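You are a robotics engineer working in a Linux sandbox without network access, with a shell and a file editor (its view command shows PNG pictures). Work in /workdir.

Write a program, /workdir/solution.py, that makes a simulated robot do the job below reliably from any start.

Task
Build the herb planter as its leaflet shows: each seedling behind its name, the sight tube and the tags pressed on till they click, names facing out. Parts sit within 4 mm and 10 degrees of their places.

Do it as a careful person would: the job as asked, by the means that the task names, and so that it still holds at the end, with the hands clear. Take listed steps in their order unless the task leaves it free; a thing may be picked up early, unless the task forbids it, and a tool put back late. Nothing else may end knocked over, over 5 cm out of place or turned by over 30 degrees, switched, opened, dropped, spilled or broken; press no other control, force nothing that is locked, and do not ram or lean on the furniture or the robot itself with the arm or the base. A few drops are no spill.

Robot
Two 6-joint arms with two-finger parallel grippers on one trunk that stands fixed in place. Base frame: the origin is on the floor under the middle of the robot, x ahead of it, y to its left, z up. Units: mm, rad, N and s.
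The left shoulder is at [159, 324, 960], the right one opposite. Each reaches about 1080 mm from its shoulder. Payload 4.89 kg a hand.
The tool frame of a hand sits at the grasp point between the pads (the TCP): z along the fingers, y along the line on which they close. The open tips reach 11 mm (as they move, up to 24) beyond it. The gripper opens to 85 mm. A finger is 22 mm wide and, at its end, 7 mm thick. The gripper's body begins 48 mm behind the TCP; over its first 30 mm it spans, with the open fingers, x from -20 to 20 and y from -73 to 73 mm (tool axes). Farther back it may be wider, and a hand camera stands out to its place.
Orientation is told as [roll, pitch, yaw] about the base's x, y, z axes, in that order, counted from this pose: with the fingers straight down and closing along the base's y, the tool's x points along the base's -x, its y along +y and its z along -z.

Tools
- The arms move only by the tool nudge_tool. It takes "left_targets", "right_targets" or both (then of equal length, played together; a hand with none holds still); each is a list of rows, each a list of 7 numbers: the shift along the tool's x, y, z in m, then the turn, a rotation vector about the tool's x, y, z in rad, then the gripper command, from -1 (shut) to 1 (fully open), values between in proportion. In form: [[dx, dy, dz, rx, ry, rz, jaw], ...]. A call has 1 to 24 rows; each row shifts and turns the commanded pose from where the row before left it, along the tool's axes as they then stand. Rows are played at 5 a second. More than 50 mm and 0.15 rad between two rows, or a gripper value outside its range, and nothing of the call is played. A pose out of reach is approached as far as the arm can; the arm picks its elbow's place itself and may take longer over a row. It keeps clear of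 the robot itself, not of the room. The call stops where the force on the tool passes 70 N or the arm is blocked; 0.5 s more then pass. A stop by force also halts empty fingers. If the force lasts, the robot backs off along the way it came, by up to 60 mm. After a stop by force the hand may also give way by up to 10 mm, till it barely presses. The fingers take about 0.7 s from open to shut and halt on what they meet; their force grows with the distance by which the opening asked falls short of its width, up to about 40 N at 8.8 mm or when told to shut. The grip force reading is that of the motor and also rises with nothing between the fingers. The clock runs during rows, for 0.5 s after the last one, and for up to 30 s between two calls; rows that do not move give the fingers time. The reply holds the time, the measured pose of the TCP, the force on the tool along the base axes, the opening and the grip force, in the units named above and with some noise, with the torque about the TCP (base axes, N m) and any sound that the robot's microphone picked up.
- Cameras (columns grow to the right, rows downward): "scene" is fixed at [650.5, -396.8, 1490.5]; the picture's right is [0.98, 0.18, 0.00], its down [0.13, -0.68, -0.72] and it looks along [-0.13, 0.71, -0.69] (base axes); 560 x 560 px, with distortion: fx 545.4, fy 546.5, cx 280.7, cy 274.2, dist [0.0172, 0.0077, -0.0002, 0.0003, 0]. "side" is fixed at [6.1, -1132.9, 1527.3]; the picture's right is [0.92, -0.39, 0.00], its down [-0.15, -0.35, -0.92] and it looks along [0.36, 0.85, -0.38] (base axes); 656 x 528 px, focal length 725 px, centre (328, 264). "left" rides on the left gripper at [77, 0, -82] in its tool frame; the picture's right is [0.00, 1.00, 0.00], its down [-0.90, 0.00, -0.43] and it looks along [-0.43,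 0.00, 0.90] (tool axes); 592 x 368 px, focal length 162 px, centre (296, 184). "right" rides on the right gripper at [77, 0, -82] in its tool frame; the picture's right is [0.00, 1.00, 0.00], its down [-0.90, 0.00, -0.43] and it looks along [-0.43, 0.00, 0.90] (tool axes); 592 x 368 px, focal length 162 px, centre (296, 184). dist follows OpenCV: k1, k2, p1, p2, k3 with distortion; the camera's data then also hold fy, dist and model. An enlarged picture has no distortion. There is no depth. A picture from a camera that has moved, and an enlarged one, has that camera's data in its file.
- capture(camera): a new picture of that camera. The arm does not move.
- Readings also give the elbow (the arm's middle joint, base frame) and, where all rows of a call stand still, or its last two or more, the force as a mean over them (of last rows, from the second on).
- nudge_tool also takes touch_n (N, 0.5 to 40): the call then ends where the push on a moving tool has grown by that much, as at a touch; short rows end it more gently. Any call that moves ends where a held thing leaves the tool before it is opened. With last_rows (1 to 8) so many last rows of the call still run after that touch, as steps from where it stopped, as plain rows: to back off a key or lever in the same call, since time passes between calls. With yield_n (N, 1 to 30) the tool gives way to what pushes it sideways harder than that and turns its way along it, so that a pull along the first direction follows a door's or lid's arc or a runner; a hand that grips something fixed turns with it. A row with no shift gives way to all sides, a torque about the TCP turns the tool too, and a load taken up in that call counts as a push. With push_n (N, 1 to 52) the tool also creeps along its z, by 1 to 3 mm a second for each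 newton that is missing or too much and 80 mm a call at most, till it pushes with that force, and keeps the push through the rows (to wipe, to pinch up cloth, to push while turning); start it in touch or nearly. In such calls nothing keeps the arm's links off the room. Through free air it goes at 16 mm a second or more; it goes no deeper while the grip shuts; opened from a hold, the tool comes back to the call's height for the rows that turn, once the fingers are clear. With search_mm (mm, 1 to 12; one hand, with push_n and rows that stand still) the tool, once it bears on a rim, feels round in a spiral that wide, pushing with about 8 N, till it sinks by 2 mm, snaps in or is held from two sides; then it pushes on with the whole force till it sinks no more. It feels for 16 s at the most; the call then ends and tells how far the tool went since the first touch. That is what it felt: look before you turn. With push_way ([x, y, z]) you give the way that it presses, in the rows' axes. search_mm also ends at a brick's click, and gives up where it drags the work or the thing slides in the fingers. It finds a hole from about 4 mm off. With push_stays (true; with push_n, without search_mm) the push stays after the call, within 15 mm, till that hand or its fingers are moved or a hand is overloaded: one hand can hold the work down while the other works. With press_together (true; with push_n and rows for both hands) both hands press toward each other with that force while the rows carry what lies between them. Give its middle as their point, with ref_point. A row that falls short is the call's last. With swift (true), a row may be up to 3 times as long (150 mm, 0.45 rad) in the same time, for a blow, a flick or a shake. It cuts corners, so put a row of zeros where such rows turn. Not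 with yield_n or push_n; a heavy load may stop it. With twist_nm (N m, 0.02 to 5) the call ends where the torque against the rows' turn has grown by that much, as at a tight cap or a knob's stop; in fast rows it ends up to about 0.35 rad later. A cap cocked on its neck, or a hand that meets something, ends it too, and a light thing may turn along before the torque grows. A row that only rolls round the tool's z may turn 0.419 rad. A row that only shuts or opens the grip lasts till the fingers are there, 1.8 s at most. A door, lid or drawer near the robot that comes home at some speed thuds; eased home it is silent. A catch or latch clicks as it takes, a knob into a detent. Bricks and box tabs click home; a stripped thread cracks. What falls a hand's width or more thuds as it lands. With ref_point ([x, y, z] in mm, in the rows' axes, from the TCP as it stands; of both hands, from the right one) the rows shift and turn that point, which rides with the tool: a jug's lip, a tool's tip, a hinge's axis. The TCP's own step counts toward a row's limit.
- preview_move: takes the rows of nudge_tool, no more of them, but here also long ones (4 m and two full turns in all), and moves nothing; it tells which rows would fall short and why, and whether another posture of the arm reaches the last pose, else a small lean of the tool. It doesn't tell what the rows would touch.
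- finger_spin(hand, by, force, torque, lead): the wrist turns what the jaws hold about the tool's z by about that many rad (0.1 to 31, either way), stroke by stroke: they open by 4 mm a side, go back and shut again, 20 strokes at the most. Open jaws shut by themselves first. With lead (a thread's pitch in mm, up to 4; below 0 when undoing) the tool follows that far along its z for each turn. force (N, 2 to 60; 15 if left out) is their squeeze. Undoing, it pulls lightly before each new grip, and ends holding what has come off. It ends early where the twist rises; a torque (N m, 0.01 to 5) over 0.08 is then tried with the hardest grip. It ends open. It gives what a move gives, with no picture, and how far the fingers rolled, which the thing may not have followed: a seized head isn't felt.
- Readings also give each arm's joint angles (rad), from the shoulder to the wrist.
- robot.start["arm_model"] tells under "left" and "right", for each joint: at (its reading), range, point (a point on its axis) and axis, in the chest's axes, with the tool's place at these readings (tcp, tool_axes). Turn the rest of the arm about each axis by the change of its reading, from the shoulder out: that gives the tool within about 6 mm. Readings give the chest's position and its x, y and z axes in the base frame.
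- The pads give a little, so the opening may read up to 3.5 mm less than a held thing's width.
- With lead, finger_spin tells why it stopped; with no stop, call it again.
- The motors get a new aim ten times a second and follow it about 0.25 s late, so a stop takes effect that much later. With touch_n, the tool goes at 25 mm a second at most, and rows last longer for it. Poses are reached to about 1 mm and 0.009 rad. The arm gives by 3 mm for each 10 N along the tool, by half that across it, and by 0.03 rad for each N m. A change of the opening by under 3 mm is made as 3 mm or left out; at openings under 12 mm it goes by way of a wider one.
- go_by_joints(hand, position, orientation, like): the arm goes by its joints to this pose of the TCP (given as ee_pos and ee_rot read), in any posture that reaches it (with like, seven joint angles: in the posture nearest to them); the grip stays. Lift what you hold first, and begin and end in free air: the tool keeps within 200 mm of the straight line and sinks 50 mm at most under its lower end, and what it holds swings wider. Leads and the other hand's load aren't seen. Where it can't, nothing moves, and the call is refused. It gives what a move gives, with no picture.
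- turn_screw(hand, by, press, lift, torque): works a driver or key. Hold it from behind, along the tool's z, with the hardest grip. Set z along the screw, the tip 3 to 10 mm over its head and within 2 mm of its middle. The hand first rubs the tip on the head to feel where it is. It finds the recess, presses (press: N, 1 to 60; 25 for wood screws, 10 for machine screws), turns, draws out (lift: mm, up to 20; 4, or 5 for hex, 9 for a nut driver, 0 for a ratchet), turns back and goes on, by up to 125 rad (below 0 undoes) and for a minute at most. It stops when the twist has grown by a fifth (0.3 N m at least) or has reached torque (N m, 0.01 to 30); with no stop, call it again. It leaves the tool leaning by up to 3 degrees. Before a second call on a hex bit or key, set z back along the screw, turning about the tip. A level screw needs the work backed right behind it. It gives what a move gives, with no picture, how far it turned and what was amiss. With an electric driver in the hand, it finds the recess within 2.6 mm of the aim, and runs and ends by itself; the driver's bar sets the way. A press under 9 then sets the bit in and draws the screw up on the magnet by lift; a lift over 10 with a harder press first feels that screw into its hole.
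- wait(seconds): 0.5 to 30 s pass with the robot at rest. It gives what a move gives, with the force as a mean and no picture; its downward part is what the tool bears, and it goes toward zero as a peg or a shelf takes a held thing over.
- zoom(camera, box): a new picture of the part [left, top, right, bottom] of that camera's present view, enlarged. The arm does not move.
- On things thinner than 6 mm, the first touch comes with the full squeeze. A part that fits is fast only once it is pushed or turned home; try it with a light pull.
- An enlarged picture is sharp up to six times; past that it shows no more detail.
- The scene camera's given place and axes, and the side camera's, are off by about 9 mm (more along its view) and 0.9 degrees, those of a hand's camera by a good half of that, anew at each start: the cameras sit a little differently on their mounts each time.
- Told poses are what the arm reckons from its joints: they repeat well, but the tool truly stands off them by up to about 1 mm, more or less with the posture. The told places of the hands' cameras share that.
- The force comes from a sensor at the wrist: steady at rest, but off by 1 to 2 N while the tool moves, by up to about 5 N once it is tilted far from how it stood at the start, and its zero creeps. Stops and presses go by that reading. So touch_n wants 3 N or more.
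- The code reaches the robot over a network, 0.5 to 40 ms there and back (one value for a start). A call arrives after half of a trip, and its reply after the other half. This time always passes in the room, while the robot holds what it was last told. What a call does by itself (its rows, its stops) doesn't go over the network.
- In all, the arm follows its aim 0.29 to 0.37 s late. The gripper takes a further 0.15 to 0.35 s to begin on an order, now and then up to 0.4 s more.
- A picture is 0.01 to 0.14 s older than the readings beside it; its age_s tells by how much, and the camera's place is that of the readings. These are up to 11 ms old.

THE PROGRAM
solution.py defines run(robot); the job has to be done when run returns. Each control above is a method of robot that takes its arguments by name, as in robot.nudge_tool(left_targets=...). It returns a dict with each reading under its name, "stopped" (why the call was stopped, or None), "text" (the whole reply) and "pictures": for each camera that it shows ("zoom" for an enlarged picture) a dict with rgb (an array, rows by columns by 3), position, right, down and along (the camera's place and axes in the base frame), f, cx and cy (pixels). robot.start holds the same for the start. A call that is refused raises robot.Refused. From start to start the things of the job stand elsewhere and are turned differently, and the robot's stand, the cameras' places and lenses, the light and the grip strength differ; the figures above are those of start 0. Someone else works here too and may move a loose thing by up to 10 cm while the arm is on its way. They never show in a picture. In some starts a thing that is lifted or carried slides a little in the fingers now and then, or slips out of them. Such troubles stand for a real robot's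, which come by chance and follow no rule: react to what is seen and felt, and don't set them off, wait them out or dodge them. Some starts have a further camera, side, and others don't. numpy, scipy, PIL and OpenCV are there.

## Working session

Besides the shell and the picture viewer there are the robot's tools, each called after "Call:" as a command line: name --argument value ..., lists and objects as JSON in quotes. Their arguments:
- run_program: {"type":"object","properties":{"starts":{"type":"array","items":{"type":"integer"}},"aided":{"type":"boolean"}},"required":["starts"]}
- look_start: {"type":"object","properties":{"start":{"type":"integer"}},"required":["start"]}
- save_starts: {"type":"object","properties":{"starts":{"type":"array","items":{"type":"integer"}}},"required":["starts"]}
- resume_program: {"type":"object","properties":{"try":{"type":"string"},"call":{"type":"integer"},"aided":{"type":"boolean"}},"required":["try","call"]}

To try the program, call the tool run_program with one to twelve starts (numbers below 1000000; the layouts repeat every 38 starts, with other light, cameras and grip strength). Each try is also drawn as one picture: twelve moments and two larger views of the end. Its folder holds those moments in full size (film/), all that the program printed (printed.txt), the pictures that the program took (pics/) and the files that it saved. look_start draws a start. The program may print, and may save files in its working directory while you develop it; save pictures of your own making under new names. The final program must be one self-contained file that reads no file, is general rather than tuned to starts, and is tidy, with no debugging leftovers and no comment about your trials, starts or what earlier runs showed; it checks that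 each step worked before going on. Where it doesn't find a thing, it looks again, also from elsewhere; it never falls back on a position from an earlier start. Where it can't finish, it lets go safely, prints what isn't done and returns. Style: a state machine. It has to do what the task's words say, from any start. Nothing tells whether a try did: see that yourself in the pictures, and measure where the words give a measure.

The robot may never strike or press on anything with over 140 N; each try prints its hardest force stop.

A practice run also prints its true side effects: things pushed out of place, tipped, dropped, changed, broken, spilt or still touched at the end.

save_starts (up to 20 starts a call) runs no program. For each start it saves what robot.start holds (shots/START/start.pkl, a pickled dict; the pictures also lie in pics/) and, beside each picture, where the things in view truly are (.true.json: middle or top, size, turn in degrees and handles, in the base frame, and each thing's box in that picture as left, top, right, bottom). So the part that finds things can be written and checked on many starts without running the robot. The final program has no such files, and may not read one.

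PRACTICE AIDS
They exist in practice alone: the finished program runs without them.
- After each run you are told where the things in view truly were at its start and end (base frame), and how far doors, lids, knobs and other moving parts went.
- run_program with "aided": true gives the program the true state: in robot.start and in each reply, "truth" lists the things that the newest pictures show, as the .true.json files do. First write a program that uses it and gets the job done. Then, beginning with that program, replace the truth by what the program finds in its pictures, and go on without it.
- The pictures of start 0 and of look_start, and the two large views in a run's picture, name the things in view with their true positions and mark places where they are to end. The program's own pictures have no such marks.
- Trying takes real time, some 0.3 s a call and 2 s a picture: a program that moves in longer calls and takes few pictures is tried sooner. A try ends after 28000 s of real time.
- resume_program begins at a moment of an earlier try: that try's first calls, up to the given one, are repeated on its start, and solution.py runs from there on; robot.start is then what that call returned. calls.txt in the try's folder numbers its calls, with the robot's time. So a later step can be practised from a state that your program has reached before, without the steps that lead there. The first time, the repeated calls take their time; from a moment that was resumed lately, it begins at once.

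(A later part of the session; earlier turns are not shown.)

```bash
cd /workdir && cat src/e_arm.py src/f_plan.py
```

```text
# ------------------------------------------------------------------- the arm
# The left arm does all the work. Its joints are, from the shoulder out: swing,
# upper arm, elbow, wrist pitch, wrist side and roll.

ARM_BASE = np.array([60.0, 420.0, 960.0])
UPPER_ARM, FOREARM, WRIST, HAND = 425.0, 392.0, 100.0, 242.1
JOINT_RANGES = np.array([(-1.6, 1.6), (-1.55, 1.85), (0.25, 2.75), (-1.05, 4.65), (0.35, 2.8), (-2.95, 2.95)])


def arm_frames(joints):
    """For rows of joint angles: the tool's poses, and the arm's points and directions."""
    swing, upper, elbow, pitch, side, roll = (column[:, None] for column in np.atleast_2d(joints).T)
    ahead = np.c_[np.cos(swing), -np.sin(swing), 0 * swing]
    left = np.c_[np.sin(swing), np.cos(swing), 0 * swing]
    knee = ARM_BASE - 7 * left + UPPER_ARM * (np.sin(upper) * ahead + np.cos(upper) * UP)
    wrist = knee + FOREARM * (np.sin(upper + elbow) * ahead + np.cos(upper + elbow) * UP)
    link = np.cos(upper + elbow - pitch) * ahead - np.sin(upper + elbow - pitch) * UP
    z = np.sin(side) * np.cross(left, link) - np.cos(side) * left
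    x = np.sin(roll) * np.cross(z, link) - np.cos(roll) * link
    centre = wrist - 127 * left + WRIST * link
    tools = np.tile(np.eye(4), (len(z), 1, 1))
    tools[:, :3] = np.stack([x, np.cross(z, x), z, centre + HAND * z], 2)
    return tools, (knee, wrist, centre, left, link, z)


def joints_for(tools):
    """The joint angles for an array of tool poses; nan where a pose is out of reach."""
    tools = np.reshape(tools, (-1, 4, 4))
    x, z = tools[:, :3, 0], tools[:, :3, 2]
    centre = tools[:, :3, 3] - HAND * z - ARM_BASE
    with np.errstate(invalid="ignore", divide="ignore"):
        swing = -np.arctan2(centre[:, 1], centre[:, 0]) - np.arcsin(134 / np.hypot(centre[:, 0], centre[:, 1]))
        ahead = np.c_[np.cos(swing), -np.sin(swing), 0 * swing]
        left = np.c_[np.sin(swing), np.cos(swing), 0 * swing]
        link = np.cross(z, left)
        link /= np.linalg.norm(link, axis=1, keepdims=True)
        wrist = centre - WRIST * link
        out, up = (wrist * ahead).sum(1), wrist[:, 2]
        elbow = np.arccos((out ** 2 + up ** 2 - UPPER_ARM ** 2 - FOREARM ** 2) / (2 * UPPER_ARM * FOREARM))
        upper = np.arctan2(out, up) - np.arctan2(FOREARM * np.sin(elbow), UPPER_ARM + FOREARM * np.cos(elbow))
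        pitch = upper + elbow - np.arctan2(-link[:, 2], (link * ahead).sum(1))
        side = np.arccos(np.clip(-(z * left).sum(1), -1, 1))
        roll = np.arctan2((x * np.cross(z, link)).sum(1), -(x * link).sum(1))
        joints = np.c_[swing, upper, elbow, pitch, side, roll]
        joints[~((joints > JOINT_RANGES[:, 0]) & (joints < JOINT_RANGES[:, 1])).all(1)] = np.nan
    return joints


def arm_balls(joints):
    """For rows of joint angles: the middles of balls that fill the arm, and their radii."""
    knee, wrist, centre, left, link, z = arm_frames(joints)[1]
    balls = [(knee - way * left, 58) for way in (20, 80, 140)]
    balls += [(knee + share * (wrist - knee), 50) for share in np.linspace(0.15, 0.9, 8)]
    balls += [(wrist, 71)] + [(wrist - way * left, 45) for way in (45, 85, 127)]
    balls += [(centre - way * link, 43) for way in (-10, 50, 110)]
    balls += [(centre + way * z, 43) for way in (-20, 40, 80)]
    return np.stack([middle for middle, _ in balls], 1), np.array([radius for _, radius in balls])


class Arm:
    """Moves the left hand through tool poses and keeps the newest readings."""

    def __init__(self, robot):
        self.robot, self.reading = robot, robot.start
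        self.opening = FULL_OPENING

    def tool(self, hand="left"):
        pose = shift(*self.reading[hand + "_ee_pos"])
        pose[:3, :3] = Rotation.from_euler("xyz", self.reading[hand + "_ee_rot"]).as_matrix()
        return pose @ TOOL_DOWN

    @property
    def joints(self):
        return np.delete(self.reading["left_joint angles"], 2)

    @property
    def width(self):
        return float(self.reading["left_opening"])

    @property
    def clicked(self):
        sounds = [line for line in self.reading["text"].splitlines() if line.startswith("heard")]
        return any("snap" in line or "click" in line for line in sounds)

    def play(self, poses, hand="left", **options):
        """Runs through poses that lie a row apart; returns why that was stopped, or None."""
        jaw = 2 * self.opening / FULL_OPENING - 1 if hand == "left" else 1.0
        for first in range(0, len(poses), 24):
            chain = [self.tool(hand), *poses[first:first + 24]]
            steps = [inverse(a) @ b for a, b in zip(chain, chain[1:])]
            rows = [[*(step[:3, 3] / 1000).tolist(), *rotation_vector(step).tolist(), jaw] for step in steps]
            self.reading = self.robot.nudge_tool(**{hand + "_targets": rows}, **options)
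            if self.reading["stopped"]:
                return self.reading["stopped"]
        return None

    def line(self, goal, step=30.0, hand="left", **options):
        """Goes straight to a pose, step mm a row."""
        return self.play(line_between(self.tool(hand), goal, step), hand, **options)

    def settle(self, goal):
        """Takes out what is left of the way to a near pose."""
        for _ in range(3):
            rest = inverse(self.tool()) @ goal
            if np.linalg.norm(rest[:3, 3]) < 0.2 and np.linalg.norm(rotation_vector(rest)) < 0.002:
                break
            self.play(line_between(self.tool(), goal, 10.0) + [goal])

    def grip(self, opening):
        self.opening = float(np.clip(opening, 0, FULL_OPENING))
        self.play([self.tool()] * 3)

    def rest(self, seconds=0.5):
        self.reading = self.robot.wait(seconds=seconds)


def line_between(start, goal, step):
    """Poses along the straight way from one pose to another, the last included."""
    way, turn = goal[:3, 3] - start[:3, 3], rotation_vector(inverse(start) @ goal)
    count = int(max(np.linalg.norm(way) / step, np.linalg.norm(turn) / (0.003 * step))) + 1
    return [shift(*way * share) @ start @ spin(*turn * share) for share in np.arange(1, count + 1) / count]


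def swing_between(start, goal):
    """Joint angles along the straight way in joint space, a row apart, gentle at both ends."""
    tools = arm_frames(np.linspace(start, goal, 12))[0]
    steps = np.linalg.inv(tools[:-1]) @ tools[1:]
    way = np.linalg.norm(steps[:, :3, 3], axis=1).max() * 11
    turn = Rotation.from_matrix(steps[:, :3, :3]).magnitude().max() * 11
    count = int(max(way / 42, turn / 0.13)) + 1
    shares = np.cumsum([0.5] + [1.0] * (count - 1) + [0.5]) / count
    return start + shares[:, None] * (goal - start)
# ------------------------------------------------------------------ planning

FLOOR, DECK_FOOT, DECK_TOP = 7.8, 58.0, 71.3     # heights in the planter


class Step:
    """One part to fit: its seat in the trough's frame, and the step whose part takes it, if the trough doesn't."""

    def __init__(self, kind, seat, entry, guide=None, catch=3.0):
        self.kind, self.seat, self.guide = kind, shift(*seat), guide
        self.lead = entry - seat[2]     # how far over the seat its foot must be to come in from the side
        self.catch = catch              # if it stops higher than this over the seat, it has missed the way in
        self.clicks = kind in TAGS + ("tube",)


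def leaflet_steps():
    rod_top = FLOOR + 84.5
    wicks = [Step("wick", (x, 0, FLOOR), 25) for x in STATIONS]
    deck = Step("deck", (0, 0, DECK_FOOT), rod_top)
    pots = [Step("pot", (x, 0, DECK_TOP - 39.1), DECK_TOP, deck) for x in STATIONS]
    seedlings = [Step(herb, (x, 0, DECK_TOP - 35), DECK_TOP + 10.6, pot) for herb, x, pot in zip(HERBS, STATIONS, pots)]
    tags = [Step(tag, (x, SHELF_PEGS, 8), 20, catch=9) for tag, x in zip(TAGS, STATIONS)]
    return [*wicks, Step("float", (GAUGE, 0, FLOOR), 14), deck, Step("tube", (GAUGE, 0, DECK_TOP), rod_top, deck, 7),
            *pots, *seedlings, *tags]


STEPS = leaflet_steps()


class Grip:
    """How the fingers take a kind of part."""

    def __init__(self, width, tips, turns=None, lean=26, lying_at=0, lying_width=None, length=None):
        self.width, self.tips = width, tips     # of the standing part; tips is their height on it
        self.turns = turns                      # of the closing line from the part's y; None for any
        self.lean = rad(lean)                   # the most that the hand may lean to fit the part
        self.lying_at = lying_at                # where along a lying part the tips go
        self.lying_width = lying_width or width
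        self.length = length                    # if a lying part can be taken by its ends


GRIPS = {
    "wick": Grip(21.8, 13, lying_at=18, length=24.9),
    "float": Grip(6.6, 62, lying_at=18, lying_width=26),
    "deck": Grip(61.8, 7, turns=(0, np.pi), lean=1),
    "tube": Grip(26.4, 14, lean=18, lying_at=27, length=45.8),
    "pot": Grip(51.8, 41.5, lean=32, lying_at=44, length=49.7),
    **{herb: Grip(35.6, 47.5, lying_at=38) for herb in HERBS},
    **{tag: Grip(49, 21, turns=(np.pi / 2, -np.pi / 2), lean=32, lying_at=22) for tag in TAGS},
}
LEANS = rad([0, 8, -8, 16, -16, 23, -23, 30, -30, 37, -37, 45, -45, 55, -55])
TILTS = rad([0, 12, 22, 30, 38, 45, 52, 58, 64])
RISES = np.array([0.0, 10, 25, 45, 75])
AMPLE = 8.0                 # more room than this makes no pose better


def standing_grasp(grip, turn, lean):
    """The tool's pose in the frame of a standing part."""
    pivot = grip.tips + 8 * np.cos(lean) + 11 * abs(np.sin(lean))
    return shift(z=pivot) @ spin(z=turn) @ TOOL_DOWN @ spin(y=lean) @ shift(z=8 - tip_reach(grip.width))


def lying_grasp(grip, pose, level, quarter, tilt, side):
    """The tool's pose in the frame of a lying part, and the width between the fingers.

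    The hand leans back toward the part's top end, or so many quarter turns from there, with the camera on
    its upper side or, where side is -1, on its lower one."""
    width, along = (grip.length, grip.length / 2) if quarter % 2 else (grip.lying_width, grip.lying_at)
    corner = 11 * min(1, tilt / rad(25))
    spot = apply(pose, (0, 0, along))
    spot[2] = max(level + 1.3, spot[2] - 11) + (11 - corner) * np.sin(tilt)
    turned = spin(z=heading(side * pose[:3, 2]) + quarter * np.pi / 2) @ TOOL_DOWN @ spin(y=side * tilt)
    return inverse(pose) @ shift(*spot) @ turned @ shift(corner * side, 0, -tip_reach(width)), width


def raised(poses, heights):
    """Each pose at each height above itself, as an array of poses by heights."""
    lifted = np.repeat(np.reshape(poses, (-1, 1, 4, 4)), len(heights), 1)
    lifted[..., 2, 3] += heights
    return lifted


class Move:
    """How one part is picked up and where it is put; a move that isn't final only sets it down better."""

    def __init__(self, part, grasp, width, lean):
        self.part, self.grasp, self.width, self.lean = part, grasp, width, lean
        self.merit, self.final = -np.inf, False
        self.opening = self.origin = self.goal = None


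class Planner:
    def __init__(self, room, parts):
        self.room, self.parts = room, parts

    def gaps(self, points, radii, skip=None):
        """The least distance of each row of balls from the room and the parts."""
        flat, reach = points.reshape(-1, 3), np.tile(radii, len(points))
        gaps = np.minimum(self.room.distance(flat) - reach, 25)
        for part in self.parts:
            near = np.abs(flat - part.middle).max(1) - reach < part.shape.extent + 25
            if part is not skip and near.any():
                gaps[near] = np.minimum(gaps[near], part.gap(flat[near]) - reach[near])
        gaps[flat[:, 2] - 1.2 * reach < self.room.level + 0.3] = -5
        return gaps.reshape(len(points), -1).min(1)

    def clearance(self, tools, opening, part=None, held=None):
        """How much room the arm has at each tool pose; a part with a pose in the hand counts as carried."""
        joints = joints_for(tools)
        result = np.full(len(joints), -99.0)
        good = np.isfinite(joints[:, 0])
        if good.any():
            balls = hand_balls(round(opening))
            if held is not None:
                skin = apply(held, part.shape.skin)
                balls = np.vstack([balls, np.c_[skin, np.zeros(len(skin))]])
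            poses = np.reshape(tools, (-1, 4, 4))[good]
            points = balls[:, :3] @ poses[:, :3, :3].transpose(0, 2, 1) + poses[:, None, :3, 3]
            middles, radii = arm_balls(joints[good])
            own = np.linalg.norm(middles[:, 15:, :2] - ARM_BASE[:2], axis=2).min(1) - 215
            result[good] = np.min([self.gaps(points, balls[:, 3], part), self.gaps(middles, radii + 4, part), own], 0)
        return result.reshape(np.shape(tools)[:-2])

    def room_to_land(self, tools, part, width, opening):
        """The clearance for coming straight down to each tool pose and working the fingers there."""
        result = self.clearance(tools, width, part)
        good = result > 0
        if good.any():
            above = self.clearance(raised(tools[good], RISES), opening, part).min(1)
            result[good] = np.minimum(result[good], above)
        return np.minimum(result, AMPLE)

    def picks(self, part, roll):
        """The best way to pick a part up for each kind of hold, the best first."""
        grip = GRIPS[part.kind]
        if part.upright:
            holds = [[Move(part, standing_grasp(grip, turn, lean), grip.width, abs(lean)) for turn in turns]
                     for lean in (LEANS if grip.lean > 0.1 else LEANS[:1])
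                     for turns in ([[turn] for turn in grip.turns] if grip.turns else [np.arange(24) * np.pi / 12])]
        else:
            holds = [[Move(part, *lying_grasp(grip, part.pose, self.room.level, quarter, tilt, side), tilt / 4)]
                     for quarter in range(0, 4, 1 if grip.length else 2) for tilt in TILTS for side in (1, -1)]
        for width in {hold[0].width for hold in holds}:
            moves = [move for hold in holds for move in hold if move.width == width]
            for spare, cost in ((22, 0.0), (13, 1.5), (7, 4.0)):
                tools = np.array([part.pose @ move.grasp for move in moves])
                opening = min(width + spare, FULL_OPENING)
                gaps = self.room_to_land(tools, part, width, opening)
                for move, gap, twist in zip(moves, gaps, joints_for(tools)[:, 5] - roll):
                    merit = gap - cost - 9 * move.lean - 0.5 * abs(twist)
                    if gap > 0.5 and merit > move.merit:
                        move.merit, move.opening = merit, opening
                moves = [move for move, gap in zip(moves, gaps) if -10 < gap < AMPLE]
                if not moves:
                    break
        best = [max(hold, key=lambda move: move.merit) for hold in holds]
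        return sorted((move for move in best if move.opening), key=lambda move: -move.merit)

    def free_spots(self, part):
        """Open places on the table, the roomiest first."""
        xs, ys = self.room.front + np.arange(80, 300, 15), self.room.left - np.arange(170, 560, 15)
        spots = np.array([(x, y, self.room.level + 10) for x in xs if x > 440 for y in ys])
        room = np.min([other.distance(spots) for other in self.parts if other is not part], 0)
        merits = np.minimum(room, 90) - 0.03 * np.linalg.norm(spots - part.middle, axis=1)
        kept = []
        for index in np.argsort(-merits):
            spot = spots[index, :2]
            if room[index] > part.shape.solid[:, :2].max() + 15 and all(np.hypot(*spot - s) > 60 for s in kept):
                kept.append(spot)
        return kept[:4]

    def staging(self, part, upright):
        """Poses on free spots from which the part can be taken further, and the room there is for that."""
        grip = GRIPS[part.kind]
        if not upright:
            rest = shift(*-part.middle[:2]) @ part.pose
            grasp, width = lying_grasp(grip, part.pose, self.room.level, 0, rad(52), 1)
        else:
            rest, width = shift(z=self.room.level), grip.width
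            grasp = standing_grasp(grip, *((-np.pi / 2, rad(23)) if part.kind in TAGS else (0, 0)))
        poses = np.array([shift(*spot) @ spin(z=turn) @ rest for spot in self.free_spots(part)
                          for turn in np.arange(12) * np.pi / 6]).reshape(-1, 4, 4)
        room = self.room_to_land(poses @ grasp, part, width, width + 13) if len(poses) else np.zeros(0)
        if upright and part.shape.round:
            room = np.repeat(room.reshape(-1, 12).max(1), 12)
        return poses[room > 1], room[room > 1] - AMPLE

    def best_goal(self, move, goals, merits=0.0):
        """Which of some goals suits a move's hold best, as (merit, goal)."""
        tools = goals @ move.grasp
        room = self.room_to_land(tools, move.part, move.width, move.width + 6)
        merits = np.where(room > 0.3, merits + room - 0.8 * np.nan_to_num(np.abs(joints_for(tools)[:, 5])), -np.inf)
        return merits.max(), goals[merits.argmax()]

    def move(self, part, seat, roll):
        """The move that brings a part to its seat, or else to where it can be taken better; or None."""
        picks = self.picks(part, roll)
        for stage in ("seat", "upright", "lying"):
            if stage == "seat":
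                choices = [move for move in picks if part.upright and move.lean < GRIPS[part.kind].lean]
            else:
                goals, merits = self.staging(part, stage == "upright")
                choices = [move for move in picks if len(goals) and (goals[0] @ move.grasp)[2, 2] < -0.3]
            best, best_merit = None, -np.inf
            for move in choices:
                if move.merit + AMPLE < best_merit + 1:
                    break
                if stage == "seat":
                    turns = np.arange(12) * np.pi / 6 - heading(move.grasp[:3, 1]) if part.shape.round else [0]
                    goals, merits = np.array([seat @ spin(z=turn) for turn in turns]), 0.0
                merit, move.goal = self.best_goal(move, goals, merits)
                if move.merit + merit > best_merit:
                    best, best_merit = move, move.merit + merit
            if best:
                best.final = stage == "seat"
                return best
        return None

    def route(self, start, goal, opening, part=None, held=None):
        """Tool poses, a row apart, that lead from one pose to another clear of everything; or None."""
        below = hand_balls(round(opening))[:, :3]
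        if held is not None:
            below = np.vstack([below, apply(held, part.shape.skin)])
        skip = part if held is not None else None
        ends = joints_for([start, goal])
        if not np.isfinite(ends).all():
            return None

        def ways():
            if np.linalg.norm((goal - start)[:2, 3]) < 30:
                yield arm_frames(swing_between(*ends))[0]
            for by_hub, height in ((False, 118), (False, 155), (True, 155), (True, 220)):
                tops = [shift(z=max(0, self.room.level + height - apply(end, below)[:, 2].min())) @ end
                        for end in (start, goal)]
                stops = list(joints_for(tops))
                if by_hub:
                    hub = shift(self.room.front + 190, self.room.left - 330, self.room.level + height + 70)
                    middle = joints_for(hub @ TOOL_DOWN)[0]
                    stops[1:1] = [np.r_[middle[:5], stop[5]] for stop in stops]
                if np.isfinite(stops).all():
                    swings = [arm_frames(swing_between(a, b))[0] for a, b in zip(stops, stops[1:])]
                    yield np.concatenate([line_between(start, tops[0], 30), *swings, line_between(tops[1], goal, 30)])

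        needed = min(12, self.clearance(np.array([start, goal]), opening, skip, held).min() - 1)
        best = (min(needed, 0), None)
        for poses in ways():
            between = [line_between(a, b, 20)[0] for a, b in zip(poses, poses[1:])]
            gap = self.clearance(np.array([*poses, *between]), opening, skip, held).min()
            if gap >= needed:
                return list(poses)
            if gap > best[0]:
                best = (gap, list(poses))
        return best[1]
```

```bash
cd /workdir && cat src/g_job.py
```

```text
# ------------------------------------------------------------------- the job

TABLE_HEIGHT = 740.0
PARKED = shift(350, -450, 1150) @ TOOL_DOWN
OVERVIEWS = [shift(480, 300, 1150), shift(560, 220, 1200), shift(420, 160, 1220)]
WIDE_BOX = [127, 0, 465, 210]       # the part of the hand's picture that lies clear of the fingers
HOVER = 75.0
MOST_SETBACKS = 7


class Setback(Exception):
    """A step didn't go as it should."""


class Job:
    """The state machine. Each state is a method that returns the next one."""

    def __init__(self, robot):
        self.robot, self.arm, self.camera = robot, Arm(robot), Camera()
        self.room = self.planner = self.trough = None
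        self.parts = []         # every part whose place is known
        self.seated = {}        # the part in the planter for each step done
        self.move = None        # the move under way
        self.held = None        # the pose of its part in the tool's frame
        self.setbacks = 0

    def run(self):
        state = self.park
        while state:
            try:
                state = state()
            except (Setback, self.robot.Refused) as reason:
                self.report(f"setback in {state.__name__}: {reason}")
                self.setbacks += 1
                state = self.recover if self.setbacks <= MOST_SETBACKS else self.give_up

    def report(self, text):
        print(f"{self.arm.reading['time']:.0f} s: {text}")

    # --- what is known

    @property
    def todo(self):
        return [step for step in STEPS if step not in self.seated]

    @property
    def step(self):
        return self.todo[0]

    @property
    def planter(self):
        return [self.trough, *self.seated.values()]

    @property
    def loose(self):
        return [part for part in self.parts if part not in self.planter]

    @property
    def missing(self):
        return {kind: count - sum(part.kind == kind for part in self.parts) for kind, count in KIT.items()}

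    def planter_moved(self, measured, before):
        """Carries the rest of the planter along with one of its parts."""
        for part in self.planter:
            if part is not measured:
                part.pose = measured.pose @ inverse(before) @ part.pose

    # --- looking and moving

    def picture(self, box=None):
        self.arm.rest()
        if box is None:
            return View(self.robot.capture(camera="left")["pictures"]["left"], self.camera, self.arm.width)
        return View(self.robot.zoom(camera="left", box=box)["pictures"]["zoom"], self.camera, self.arm.width)

    def close_up(self, points, margin):
        """An enlarged picture of some points and so many mm round them."""
        local = apply(inverse(self.arm.tool() @ CAMERA_IN_TOOL @ self.camera.mount), np.atleast_2d(points))
        scale = CAMERA_FOCUS / np.maximum(local[:, 2:], 20)
        pixels = local[:, :2] * scale + CAMERA_SIZE / 2
        low, high = (np.clip(edge, 0, CAMERA_SIZE) for edge in
                     ((pixels - margin * scale).min(0), (pixels + margin * scale).max(0)))
        half = CAMERA_SIZE / 2 * np.clip(((high - low) / CAMERA_SIZE).max(), 0.18, 0.95)
        middle = np.clip((low + high) / 2, half, CAMERA_SIZE - half)
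        return self.picture([int(round(value)) for value in (*(middle - half), *(middle + half))])

    def travel(self, goal):
        """Goes to a tool pose along a clear way."""
        part = self.move.part if self.held is not None else None
        poses = self.planner.route(self.arm.tool(), goal, self.arm.opening or self.arm.width, part, self.held)
        if poses is None:
            raise Setback("no clear way")
        stopped = self.arm.play(poses)
        if stopped:
            raise Setback(stopped)
        self.arm.settle(goal)

    def lower(self, goal, force, step=4.0):
        """Goes straight to a pose unless it touches something; tells whether it did."""
        return self.arm.line(goal, step, touch_n=force) is not None

    def rise(self, height, step=15.0):
        self.arm.line(shift(z=height) @ self.arm.tool(), step)

    def view_from(self, x, y, height, yaw=0.0, tilt=0.0):
        """A picture from a place over the table, or from as near it as the arm can safely get."""
        spots = np.linspace((x, y), (self.room.front + 200, self.room.left - 380), 20)
        poses = np.array([shift(*spot, self.room.level + height) @ spin(z=yaw) @ TOOL_DOWN @ spin(y=tilt) for spot in spots])
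        self.travel(poses[np.argmax(self.planner.clearance(poses, self.arm.opening) > 12)])
        return self.picture(WIDE_BOX)

    def sweep(self, yaw=0.0):
        """Pictures that cover the kit's part of the table."""
        spots = [(205, 200), (205, 410), (205, 620), (385, 620), (385, 410), (385, 200)]
        return [self.view_from(self.room.front + x, self.room.left - y, 250, yaw) for x, y in spots]

    # --- states: getting to know the place

    def park(self):
        if self.arm.line(PARKED, 45, "right"):
            raise Setback("the right arm can't get out of the way")
        return self.find_table

    def find_table(self):
        for pose in OVERVIEWS:
            self.arm.line(pose @ TOOL_DOWN, 45)
            self.overview = self.picture()
            self.room = find_table(self.overview, TABLE_HEIGHT)
            if self.room:
                self.planner = Planner(self.room, self.parts)
                return self.survey
        raise Setback("the table isn't in sight")

    def survey(self):
        views = self.sweep(0.25 * (self.setbacks % 3 - 1) if self.setbacks else 0.0)
        trough, deck = (find_board(views, self.room, kind) for kind in ("trough", "deck"))
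        if not (trough and deck):
            raise Setback("the trough or the deck isn't in sight")
        x, y = (trough.middle + deck.middle)[:2] / 2
        y = min(y, self.room.left - 290)
        around = [self.view_from(x, y, 175, yaw) for yaw in (2.2, 0.75, -0.75, -2.2)]
        around.append(self.view_from(x - 20, y, 190, 0, -0.5))
        level, share = calibrate(around + views, self.camera, [trough, deck], self.room.level)
        room = find_table(self.overview, level)
        if share < 0.45 or not room or not find_leaflet([self.overview, *views], room):
            raise Setback("the pictures don't agree")
        self.room = self.planner.room = room
        self.trough = trough
        self.parts[:] = filter(None, [trough, find_board(views, room, "deck")])
        self.parts += find_parts(views, room, self.missing, self.parts)
        room.clutter = find_clutter(views + around, room, self.parts)
        self.report(f"found {len(self.parts)} parts")
        return self.search if any(self.missing.values()) else self.choose

    def search(self):
        """Looks the table over again for the parts that aren't where they were."""
        self.arm.grip(FULL_OPENING)
        for yaw in (0.0, 0.6, -0.6):
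            views = self.sweep(yaw)
            self.find_planter(views)
            self.parts[:] = self.planter + [part for part in self.loose if track(views, part, self.parts, 4, 4)]
            if self.missing["deck"]:
                self.parts += filter(None, [find_board(views, self.room, "deck")])
            self.parts += find_parts(views, self.room, self.missing, self.parts)
            if any(part.kind == self.step.kind for part in self.loose):
                return self.choose
        raise Setback(f"no {self.step.kind} in sight")

    def find_planter(self, views):
        before = self.trough.pose
        if not track(views, self.trough, self.planter, 8, 3):
            turns = [turn_about(self.trough, before, 0, 0, 0, rad(a)) for a in range(-30, 31, 3)]
            self.trough.pose = search(views, self.trough.shape, turns, grid(120, 5), 5.0)[1]
            self.planter_moved(self.trough, before)
            before = self.trough.pose
            if not track(views, self.trough, self.planter, 8, 3):
                raise Setback("the planter isn't in sight")
        self.planter_moved(self.trough, before)

    # --- states: one move

    def plan(self, parts):
        seat = self.trough.pose @ self.step.seat
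        moves = [self.planner.move(part, seat, self.arm.joints[5]) for part in parts]
        self.move = max(filter(None, moves), key=lambda move: move.merit + 20 * move.final, default=None)
        if self.move is None:
            raise Setback(f"no way to take the {self.step.kind}")

    def choose(self):
        if not self.todo:
            return self.inspect
        parts = [part for part in self.loose if part.kind == self.step.kind]
        if not parts:
            return self.search
        self.plan(parts)
        return self.approach

    def approach(self):
        """Hovers over the part and makes sure that it lies as planned."""
        part = self.move.part
        self.arm.opening = self.move.opening
        self.travel(shift(z=HOVER) @ part.pose @ self.move.grasp)
        before = part.pose
        view = self.close_up(apply(part.pose, part.shape.solid), 22)
        if not track([view], part, self.parts):
            self.parts.remove(part)
            raise Setback(f"the {part.kind} isn't where it was")
        if self.faces_away(view, part) or np.abs(apply(part.pose, part.shape.solid) - apply(before, part.shape.solid)).max() > 4:
            self.plan([part])
            return self.approach
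        return self.grasp

    def faces_away(self, view, part):
        """Turns a standing tag's frame round if its name is on the other face than was thought."""
        if part.kind in TAGS and part.upright:
            face, print_share = lettering(view, part)
            if print_share is not None and (print_share > 0.04) != (face < 0):
                part.pose = part.pose @ spin(z=np.pi)
                return True
        return False

    def grasp(self):
        arm, move, part = self.arm, self.move, self.move.part
        grasp = part.pose @ move.grasp
        if self.lower(shift(z=3) @ grasp, 5, 8):
            raise Setback("the fingers met something on their way down")
        if not track([self.close_up(apply(part.pose, part.shape.solid), 10)], part, self.parts, 3, 4):
            raise Setback(f"the {part.kind} isn't between the fingers")
        move.origin = part.pose
        arm.settle(part.pose @ move.grasp)
        arm.grip(self.squeeze)
        if abs(arm.width - move.width) > 5:
            raise Setback(f"the fingers closed to {arm.width:.0f} mm")
        held = inverse(arm.tool()) @ part.pose
        self.held = shift(y=-apply(held, part.shape.middle)[1]) @ held
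        self.rise(HOVER)
        if not self.check_hold():
            raise Setback(f"the {part.kind} didn't come along")
        return self.carry

    @property
    def squeeze(self):
        """The opening to ask for: felt must keep its hole round."""
        return self.move.width - 2.5 if self.move.part.kind == "wick" else 0.0

    def check_hold(self):
        """Looks how the part sits in the fingers; tells whether it was seen there."""
        part = self.move.part
        if abs(self.arm.width - self.move.width) > 5:
            raise Setback(f"the {part.kind} slipped out")
        view = self.close_up(apply(self.arm.tool() @ self.held, part.shape.solid), 12)
        held = in_hand(view, part, self.held, self.parts)
        self.held = self.held if held is None else held
        part.pose = self.arm.tool() @ self.held
        return held is not None

    def tool_for(self, goal):
        """The tool's pose that puts the held part at a goal."""
        if self.move.part.shape.round and goal[2, 2] > 0.9:
            goal = goal @ spin(z=heading(self.move.grasp[:3, 1]) - heading(inverse(self.held)[:3, 1]))
        return goal @ inverse(self.held)

    def carry(self):
        """Brings the part over its goal; the deck stays to one side, where it doesn't hide the trough."""
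        move = self.move
        hover = shift(z=28 + self.step.lead * move.final) @ self.tool_for(move.goal)
        if move.final and move.part.kind == "deck":
            across = self.trough.pose[:3, 1]
            hover = shift(*-75 * np.sign(across[0]) * across) @ hover
        self.travel(hover)
        if not self.check_hold():
            raise Setback(f"the {move.part.kind} isn't seen in the fingers")
        return self.aim if move.final else self.set_down

    def set_down(self):
        move = self.move
        goal = self.tool_for(move.goal)
        if not self.lower(shift(z=-10) @ goal, 3, 3):
            raise Setback("the table wasn't felt")
        self.let_go()
        move.part.pose = move.goal
        return self.choose

    def let_go(self):
        """Opens the fingers as far as there is room, and lifts them off."""
        move, tool = self.move, self.arm.tool()[None]
        openings = [min(move.width + spare, FULL_OPENING) for spare in (24, 14, 9)]
        roomy = [opening for opening in openings if self.planner.room_to_land(tool, move.part, opening, opening)[0] > 1.5]
        self.arm.grip(roomy[0] if roomy else move.width + 6)
        self.held = None
        self.rise(HOVER)

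    def aim(self):
        """Measures the part that takes this one, from close above it."""
        move, step = self.move, self.step
        guide = self.seated.get(step.guide, self.trough)
        before = guide.pose
        entry = apply(self.trough.pose @ step.seat, (0, 0, step.lead))
        view = self.close_up(*((apply(before, guide.shape.solid), 8) if step.kind == "deck" else (entry, 60)))
        if not track([view], guide, self.parts, 6, 2):
            raise Setback("the planter isn't where it was")
        self.planter_moved(guide, before)
        move.goal = guide.pose @ inverse(before) @ move.goal
        return self.insert

    @property
    def proud(self):
        """How far the held part's foot stands over its seat."""
        return (self.arm.tool() @ self.held)[2, 3] - self.move.goal[2, 3]

    def press(self, force, **options):
        """Presses straight down; tells whether a click was heard."""
        tool = self.arm.tool()
        self.arm.play([tool] * 4, push_n=force, push_way=(-UP @ tool[:3, :3]).tolist(), **options)
        return self.arm.clicked

    def insert(self):
        arm, step = self.arm, self.step
        goal = self.tool_for(self.move.goal)
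        arm.line(shift(z=step.lead + 5) @ goal, 10)
        arm.settle(shift(z=step.lead + 5) @ goal)
        self.lower(shift(z=-5) @ goal, 4, 2.5)
        clicked = arm.clicked
        if self.proud > step.catch:
            clicked = self.press(30 if step.clicks else 10, search_mm=3)
        if step.clicks and not clicked and self.proud < step.catch:
            clicked = self.press(34)
        if self.proud > 3 or (step.clicks and not clicked):
            self.rise(step.lead + 28 - self.proud, 8)
            raise Setback(f"the {step.kind} didn't go home")
        return self.release

    def release(self):
        move, part = self.move, self.move.part
        self.let_go()
        part.pose = move.goal
        view = self.close_up(apply(part.pose, part.shape.solid), 25)
        if not track([view], part, self.parts, 3, 3, 3) or np.abs(part.pose - move.goal)[:3, 3].max() > 3.5:
            self.parts.remove(part)
            raise Setback(f"the {part.kind} isn't seen in its place")
        part.pose = move.goal
        self.seated[self.step] = part
        self.report(f"the {part.kind} is in place")
        self.setbacks = 0
        return self.choose

    # --- states: setbacks and the end

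    def recover(self):
        if self.trough is None:
            return self.survey if self.room else self.find_table
        if self.held is not None:
            self.arm.grip(0)
            if self.arm.width > 3:
                self.arm.grip(self.squeeze)
                if self.setbacks % 3 == 0 or self.move.part.score < SEEN:
                    self.move.goal, self.move.final = self.move.origin, False
                    self.travel(shift(z=35) @ self.tool_for(self.move.goal))
                    return self.set_down
                return self.carry
            self.parts.remove(self.move.part)
            self.held = None
        self.arm.grip(self.move.opening if self.move else FULL_OPENING)
        self.rise(max(0, self.room.level + 160 - self.arm.tool()[2, 3]))
        return self.search

    def inspect(self):
        return self.finish

    def finish(self):
        self.rise(80)
        self.report("the planter is built")

    def give_up(self):
        self.report("not done: " + ", ".join(step.kind for step in self.todo))


def run(robot):
    Job(robot).run()
```

```bash
cd /workdir && cat dev.py truth.py show.py build.py t_plan.py t_why.py; ls runs
```

```text
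import pickle, time, traceback
LOG=None
def P(*a): print(*a,file=LOG,flush=True)
class Spy:
    """records everything that the robot returns"""
    def __init__(s,robot): s.r=robot;s.start=robot.start;s.Refused=robot.Refused;s.truth=[];s.n=0;s.pics=0;s.job=None;s.meta=[]
    def __getattr__(s,name):
        f=getattr(s.r,name)
        def call(**kw):
            r=f(**kw);s.n+=1
            if name in('capture','zoom'):
                s.truth=r.get('truth') or [];p=list(r['pictures'].values())[-1] if name=='capture' else r['pictures']['zoom'];j=s.job
                cv2.imwrite('p%03d.png'%s.pics,p['rgb'][...,::-1])
                s.meta.append(dict(pic={k:v for k,v in p.items() if k!='rgb'},width=j.arm.width,truth=s.truth,call=s.n,state=j.now,mount=j.camera.mount,white=j.camera.white,
                    parts=[(q.kind,q.pose) for q in j.parts],held=j.held,tool=j.arm.tool(),room=j.room and (j.room.front,j.room.left,j.room.level,j.room.leaflet),
                    part=j.parts.index(j.move.part) if j.move and j.move.part in j.parts else None,seated={STEPS.index(k):j.parts.index(q) for k,q in j.seated.items()}))
                s.pics+=1
            elif name=='nudge_tool':
                ex=[l for l in r['text'].split('\n') if l.startswith(('heard','the left','the right'))]
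                if r['stopped'] or ex or 'push_n' in kw:
                    st=(r['stopped'] or '').replace('the force on the tool changed by as much as was asked','TOUCH').split(': ',1)[-1].split('; the comm')[0]
                    j=s.job;z=''
                    if j.held is not None and j.move.goal is not None:
                        T=shift(*r['left_ee_pos']);T[:3,:3]=Rotation.from_euler('xyz',r['left_ee_rot']).as_matrix()
                        z='off %s'%((T@TOOL_DOWN@j.held)[:3,3]-j.move.goal[:3,3]).round(1)
                    P('     #%d'%s.n,{k:v for k,v in kw.items() if k in('touch_n','push_n','search_mm')},st,ex,z,'F',r['left_contact_force'],'w',r['left_opening'])
            return r
        return call
def err(spy,part):
    c=[true_part(t) for t in spy.truth if kind_of(t['name'])==part.kind]
    if not c: return 'no truth'
    q=min(c,key=lambda q:np.linalg.norm(q.middle-part.middle));s='err %s'%(part.middle-q.middle).round(1)
    if not part.shape.round or not part.upright: s+=' a%.1f'%np.degrees(angle_between(part.pose[:3,0 if part.upright else 2],q.pose[:3,0 if part.upright else 2]))
    return s
_track,_in_hand,_lettering=track,in_hand,lettering
def track(views,part,others,*a,**k):
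    b=part.middle;ok=_track(views,part,others,*a,**k)
    if len(views)==1 or not ok: P('     p%d track'%(SPY.pics-1),part.kind,'%.2f'%part.score,'moved',(part.middle-b).round(1),err(SPY,part))
    return ok
def in_hand(view,part,held,others):
    h=_in_hand(view,part,held,others)
    if h is None: P('     p%d in_hand NONE %.2f'%(SPY.pics-1,part.score),err(SPY,Part(part.kind,view.tool@held)))
    else: P('     p%d in_hand %.2f d'%(SPY.pics-1,part.score),(apply(h,part.shape.middle)-apply(held,part.shape.middle)).round(1),np.degrees(rotation_vector(h@inverse(held))).round(1),'y%.1f w%.1f'%(apply(h,part.shape.middle)[1],view.opening),err(SPY,Part(part.kind,view.tool@h)))
    return h
def lettering(view,tag):
    r=_lettering(view,tag);P('     lettering',r);return r
class DevJob(Job):
    now='start'
    def report(s,text): P('** %.0f s'%s.arm.reading['time'],text)
    def plan(s,parts):
        Job.plan(s,parts);m=s.move;G=m.part.pose@m.grasp;D=m.goal@m.grasp
        P('  plan #%d'%SPY.n,m.part.kind,m.part.middle[:2].round(),'final' if m.final else 'stage','tilt %.0f>%.0f open %.0f merit %.1f'%(np.degrees(np.arccos(min(1,-G[2,2]))),np.degrees(np.arccos(min(1,-D[2,2]))),m.opening,m.merit))
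def _wrap(name):
    f=getattr(Job,name)
    def g(s,*a):
        s.now=name;r=f(s,*a)
        if name=='survey':
            P('  room',s.room.front,s.room.left,'%.1f'%s.room.level,s.room.leaflet[:2,3],'mount',s.camera.mount[:3,3].round(1),(100*rotation_vector(s.camera.mount)).round(2),'missing',[k for k,v in s.missing.items() if v])
        return r
    g.__name__=name;setattr(DevJob,name,g)
for _n in 'survey search approach grasp carry aim insert set_down release recover finish'.split(): _wrap(_n)
def run(robot):
    global LOG,SPY
    LOG=open('log.txt','w');SPY=Spy(robot);job=SPY.job=DevJob(SPY);t0=time.time()
    try: job.run()
    except Exception: P(traceback.format_exc());print('CRASH')
    pickle.dump(SPY.meta,open('meta.pkl','wb'))
    print('done',len(job.seated),'real %.0f cpu %.0f'%(time.time()-t0,time.process_time()))
def kind_of(n):
    for k in ('trough','deck','wick','float','tube','pot','basil','coriander','chive'):
        if k in n: return k
    for k in ('purple','green','yellow'):
        if k in n and 'tag' in n: return k+' tag'
def true_part(t):
    k=kind_of(t['name'])
    if k is None: return None
    c=np.array(t['centre'],float);R=spin(z=rad(t['yaw']));m=SHAPES[k].middle
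    if k=='trough': return Part(k,shift(*c)@R@shift(0,16.5,-32))
    if t['tilt']>45:
        if k in TAGS: return Part(k,shift(*c)@R@spin(x=rad(t['tilt']))@shift(z=-17))
        return Part(k,shift(*c)@R@spin(y=rad(t['tilt']))@shift(*-m))
    if k in TAGS or k=='deck' or True:
        h={'basil':51,'coriander':51,'chive':51,'float':42.5,'wick':12.5,'pot':25,'tube':23,'deck':11.1}.get(k,17)
        return Part(k,shift(c[0],c[1],c[2]-h)@R)
# python3 show.py RUN i j k ... [cols=3] [scale=1] [raw]: pictures with the known parts drawn
import glob,pickle,sys
for f in sorted(glob.glob('src/[a-g]_*.py')): exec(open(f).read())
exec(open('truth.py').read())
from mont import mont
def load(d):
    return pickle.load(open(d+'/meta.pkl','rb'))
def view_of(d,M,i,cam=None):
    m=M[i]
    if cam is None: cam=Camera();cam.mount=m['mount'];cam.white=m['white']
    return View({**m['pic'],'rgb':cv2.imread(d+'/p%03d.png'%i)[...,::-1]},cam,m['width'])
def parts_of(m):
    ps=[Part(k,T) for k,T in m['parts']]
    if m['held'] is not None and m['part'] is not None: ps[m['part']].pose=m['tool']@m['held']
    return ps
def draw(view,parts,text='',sp=1.5):
    im=np.ascontiguousarray(view.rgb[...,::-1].astype(np.uint8))
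    for p in parts:
        if apply(inverse(view.pose),p.middle)[2]<20: continue
        for pts,n,c in outlines(view,p.shape,p.pose,sp,True,[q for q in parts if q is not p]):
            px=view.project(apply(p.pose,pts))[0]
            for u in px[view.shows(px)]: im[int(round(u[1])),int(round(u[0]))]=(255,0,255)
    cv2.putText(im,text,(4,16),0,.55,(255,255,0),1)
    return im
if __name__=='__main__':
    d=glob.glob('runs/'+sys.argv[1]+'*')[0] if not sys.argv[1].count('_') else 'runs/'+sys.argv[1].replace('_','_start');M=load(d);o=dict(a.split('=') for a in sys.argv[2:] if '=' in a)
    ims=[]
    for i in [int(a) for a in sys.argv[2:] if a.isdigit()]:
        ps=parts_of(M[i])
        if 'raw' in sys.argv: ps=[]
        ims.append(draw(view_of(d,M,i),ps,'%d %s'%(i,M[i]['state'])))
    mont(ims,'v/a.png',int(o.get('cols',3)),float(o.get('scale',1)))
import sys,glob
files=sorted(glob.glob('src/[a-%s]_*.py'%sys.argv[1]))+sys.argv[2:]
open('solution.py','w').write('\n\n'.join(open(f).read().strip('\n')+'\n' for f in files))
compile(open('solution.py').read(),'solution.py','exec')
import glob,pickle,sys,time
for f in sorted(glob.glob('src/[a-f]_*.py')): exec(open(f).read())
HE=pickle.load(open('stats.pkl','rb'))[1]
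def world(d):
    S=pickle.load(open(d+'/shots.pkl','rb'));he,O=HE[d];cam=Camera();cam.mount=shift(*he[:3])@spin(*he[3:]/100)
    V=[View(s['pic'],cam,85) for s in S]
    room=find_table(V[0],740.);find_leaflet([V[0],V[3],V[4]],room)
    parts=[Part(k+' tag' if k in('purple','green','yellow') else k,T) for k,T in O]
    for p in parts:
        if p.kind!='trough': p.pose=shift(z=740-apply(p.pose,p.shape.solid)[:,2].min())@p.pose
    return room,parts
if __name__=='__main__':
  for d in sorted(glob.glob('runs/007_start*')):
    if len(sys.argv)>1 and d.split('start')[1] not in sys.argv[1:]: continue
    room,parts=world(d);pl=Planner(room,parts);tr=[p for p in parts if p.kind=='trough'][0].pose;done=[];s=''
    tool=shift(480,300,1150)@TOOL_DOWN;t0=time.time()
    for kind,seat in [(st.kind,st.seat) for st in STEPS]:
        part=[p for p in parts if p.kind==kind and p not in done][0];done.append(part);s+=' '+kind[:3]+':'
        for k in range(3):
            m=pl.move(part,tr@seat,joints_for(tool)[0,5])
            if m is None: s+='NONE!!';break
            G=part.pose@m.grasp;D=m.goal@m.grasp
            s+='%.0f'%np.degrees(np.arccos(min(1,-G[2,2])))+('' if m.final else '>%.0f,'%np.degrees(np.arccos(min(1,-D[2,2]))))
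            if pl.route(tool,shift(z=75)@G,m.opening) is None: s+='R1!!'
            if pl.route(shift(z=75)@G,shift(z=80)@D,m.width,part,inverse(m.grasp)) is None: s+='R2!!'
            tool=shift(z=75)@D;part.pose=m.goal
            if m.final: break
        else: s+='LOOP!!'
        part.pose=tr@seat
    print(d[14:],s,'t%.0f'%(time.time()-t0),flush=True)
exec(open('t_plan.py').read().split("if __name__")[0])
def why(pl,tool,part,opening):
    q=joints_for(tool)
    if not np.isfinite(q).all(): return 'IK'
    b=hand_balls(round(opening));pts=apply(tool,b[:,:3]);m,r=arm_balls(q);m=m[0];out={}
    for nm,P,R in(('hand',pts,b[:,3]),('arm',m,r+4)):
        loc=apply(inverse(pl.room.leaflet),P)
        out[nm+'wall']=(pl.room.left+12-P[:,1]-R).min();out[nm+'sheet']=(SHEET.distance(apply(inverse(SHEET_SLOPE),loc))-R).min()
        out[nm+'mount']=(np.hypot(np.maximum(P[:,0]-215,0),np.maximum(P[:,2]-810,0))-R).min();out[nm+'table']=(P[:,2]-740-1.2*R).min()+3
        for p in pl.parts:
            if p is not part: out[nm+p.kind]=min(out.get(nm+p.kind,99),(p.gap(P)-R).min())
    out['own']=np.linalg.norm(m[15:,:2]-ARM_BASE[:2],axis=1).min()-215
    return ' '.join('%s%.0f'%kv for kv in out.items() if kv[1]<2)
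for n,kind in(('14','pot'),('15','pot'),('1','tube'),('10','tube'),('15','tube'),('23','tube'),('27','tube'),('15','yellow tag'),('5','yellow tag'),('14','yellow tag'),('27','purple tag'),('21','yellow tag')):
    room,parts=world('runs/007_start'+n)
    early=['wick','float']+(['pot','tube'] if 'tag' in kind else [])
    parts=[p for p in parts if p.kind not in early];pl=Planner(room,parts)
    for p in parts:
        if p.kind==kind and (kind!='pot' or not pl.picks(p,0)):
            print(n,kind,'at',p.middle[:2].round(),'rel',(p.middle[:2]-(room.front,room.left)).round(),'leaf',(room.leaflet[:2,3]+(0,210)-(room.front,room.left)).round(),'axis %.0f'%np.degrees(heading(p.pose[:3,2])),len(pl.picks(p,0)))
            g=GRIPS[kind]
            if p.upright:
                W=[(t,l,p.pose@standing_grasp(g,t,l)) for t in np.arange(24)*np.pi/12 for l in LEANS]
                c=pl.clearance(np.array([w[2] for w in W]),g.width+7,p)
                for i in np.argsort(-c)[:3]: print('    ',np.degrees(heading(W[i][2][:3,2])).round(),np.degrees(W[i][1]).round(),why(pl,W[i][2],p,g.width+7))
            else:
                for t in(0,20,38,52): print('    ',t,[why(pl,p.pose@lying_grasp(g,p,740,rad(t),s),p,g.lying_width+7) for s in(1,-1)])
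002_start1
004_start4
005_start4
006_start4
007_start0
007_start1
007_start10
007_start14
007_start15
007_start18
007_start21
007_start23
007_start27
007_start31
007_start5
007_start7
008_start1
009_start1
009_start15
010_start7
011_start31
011_start7
012_start2
012_start3
012_start31
012_start7
```

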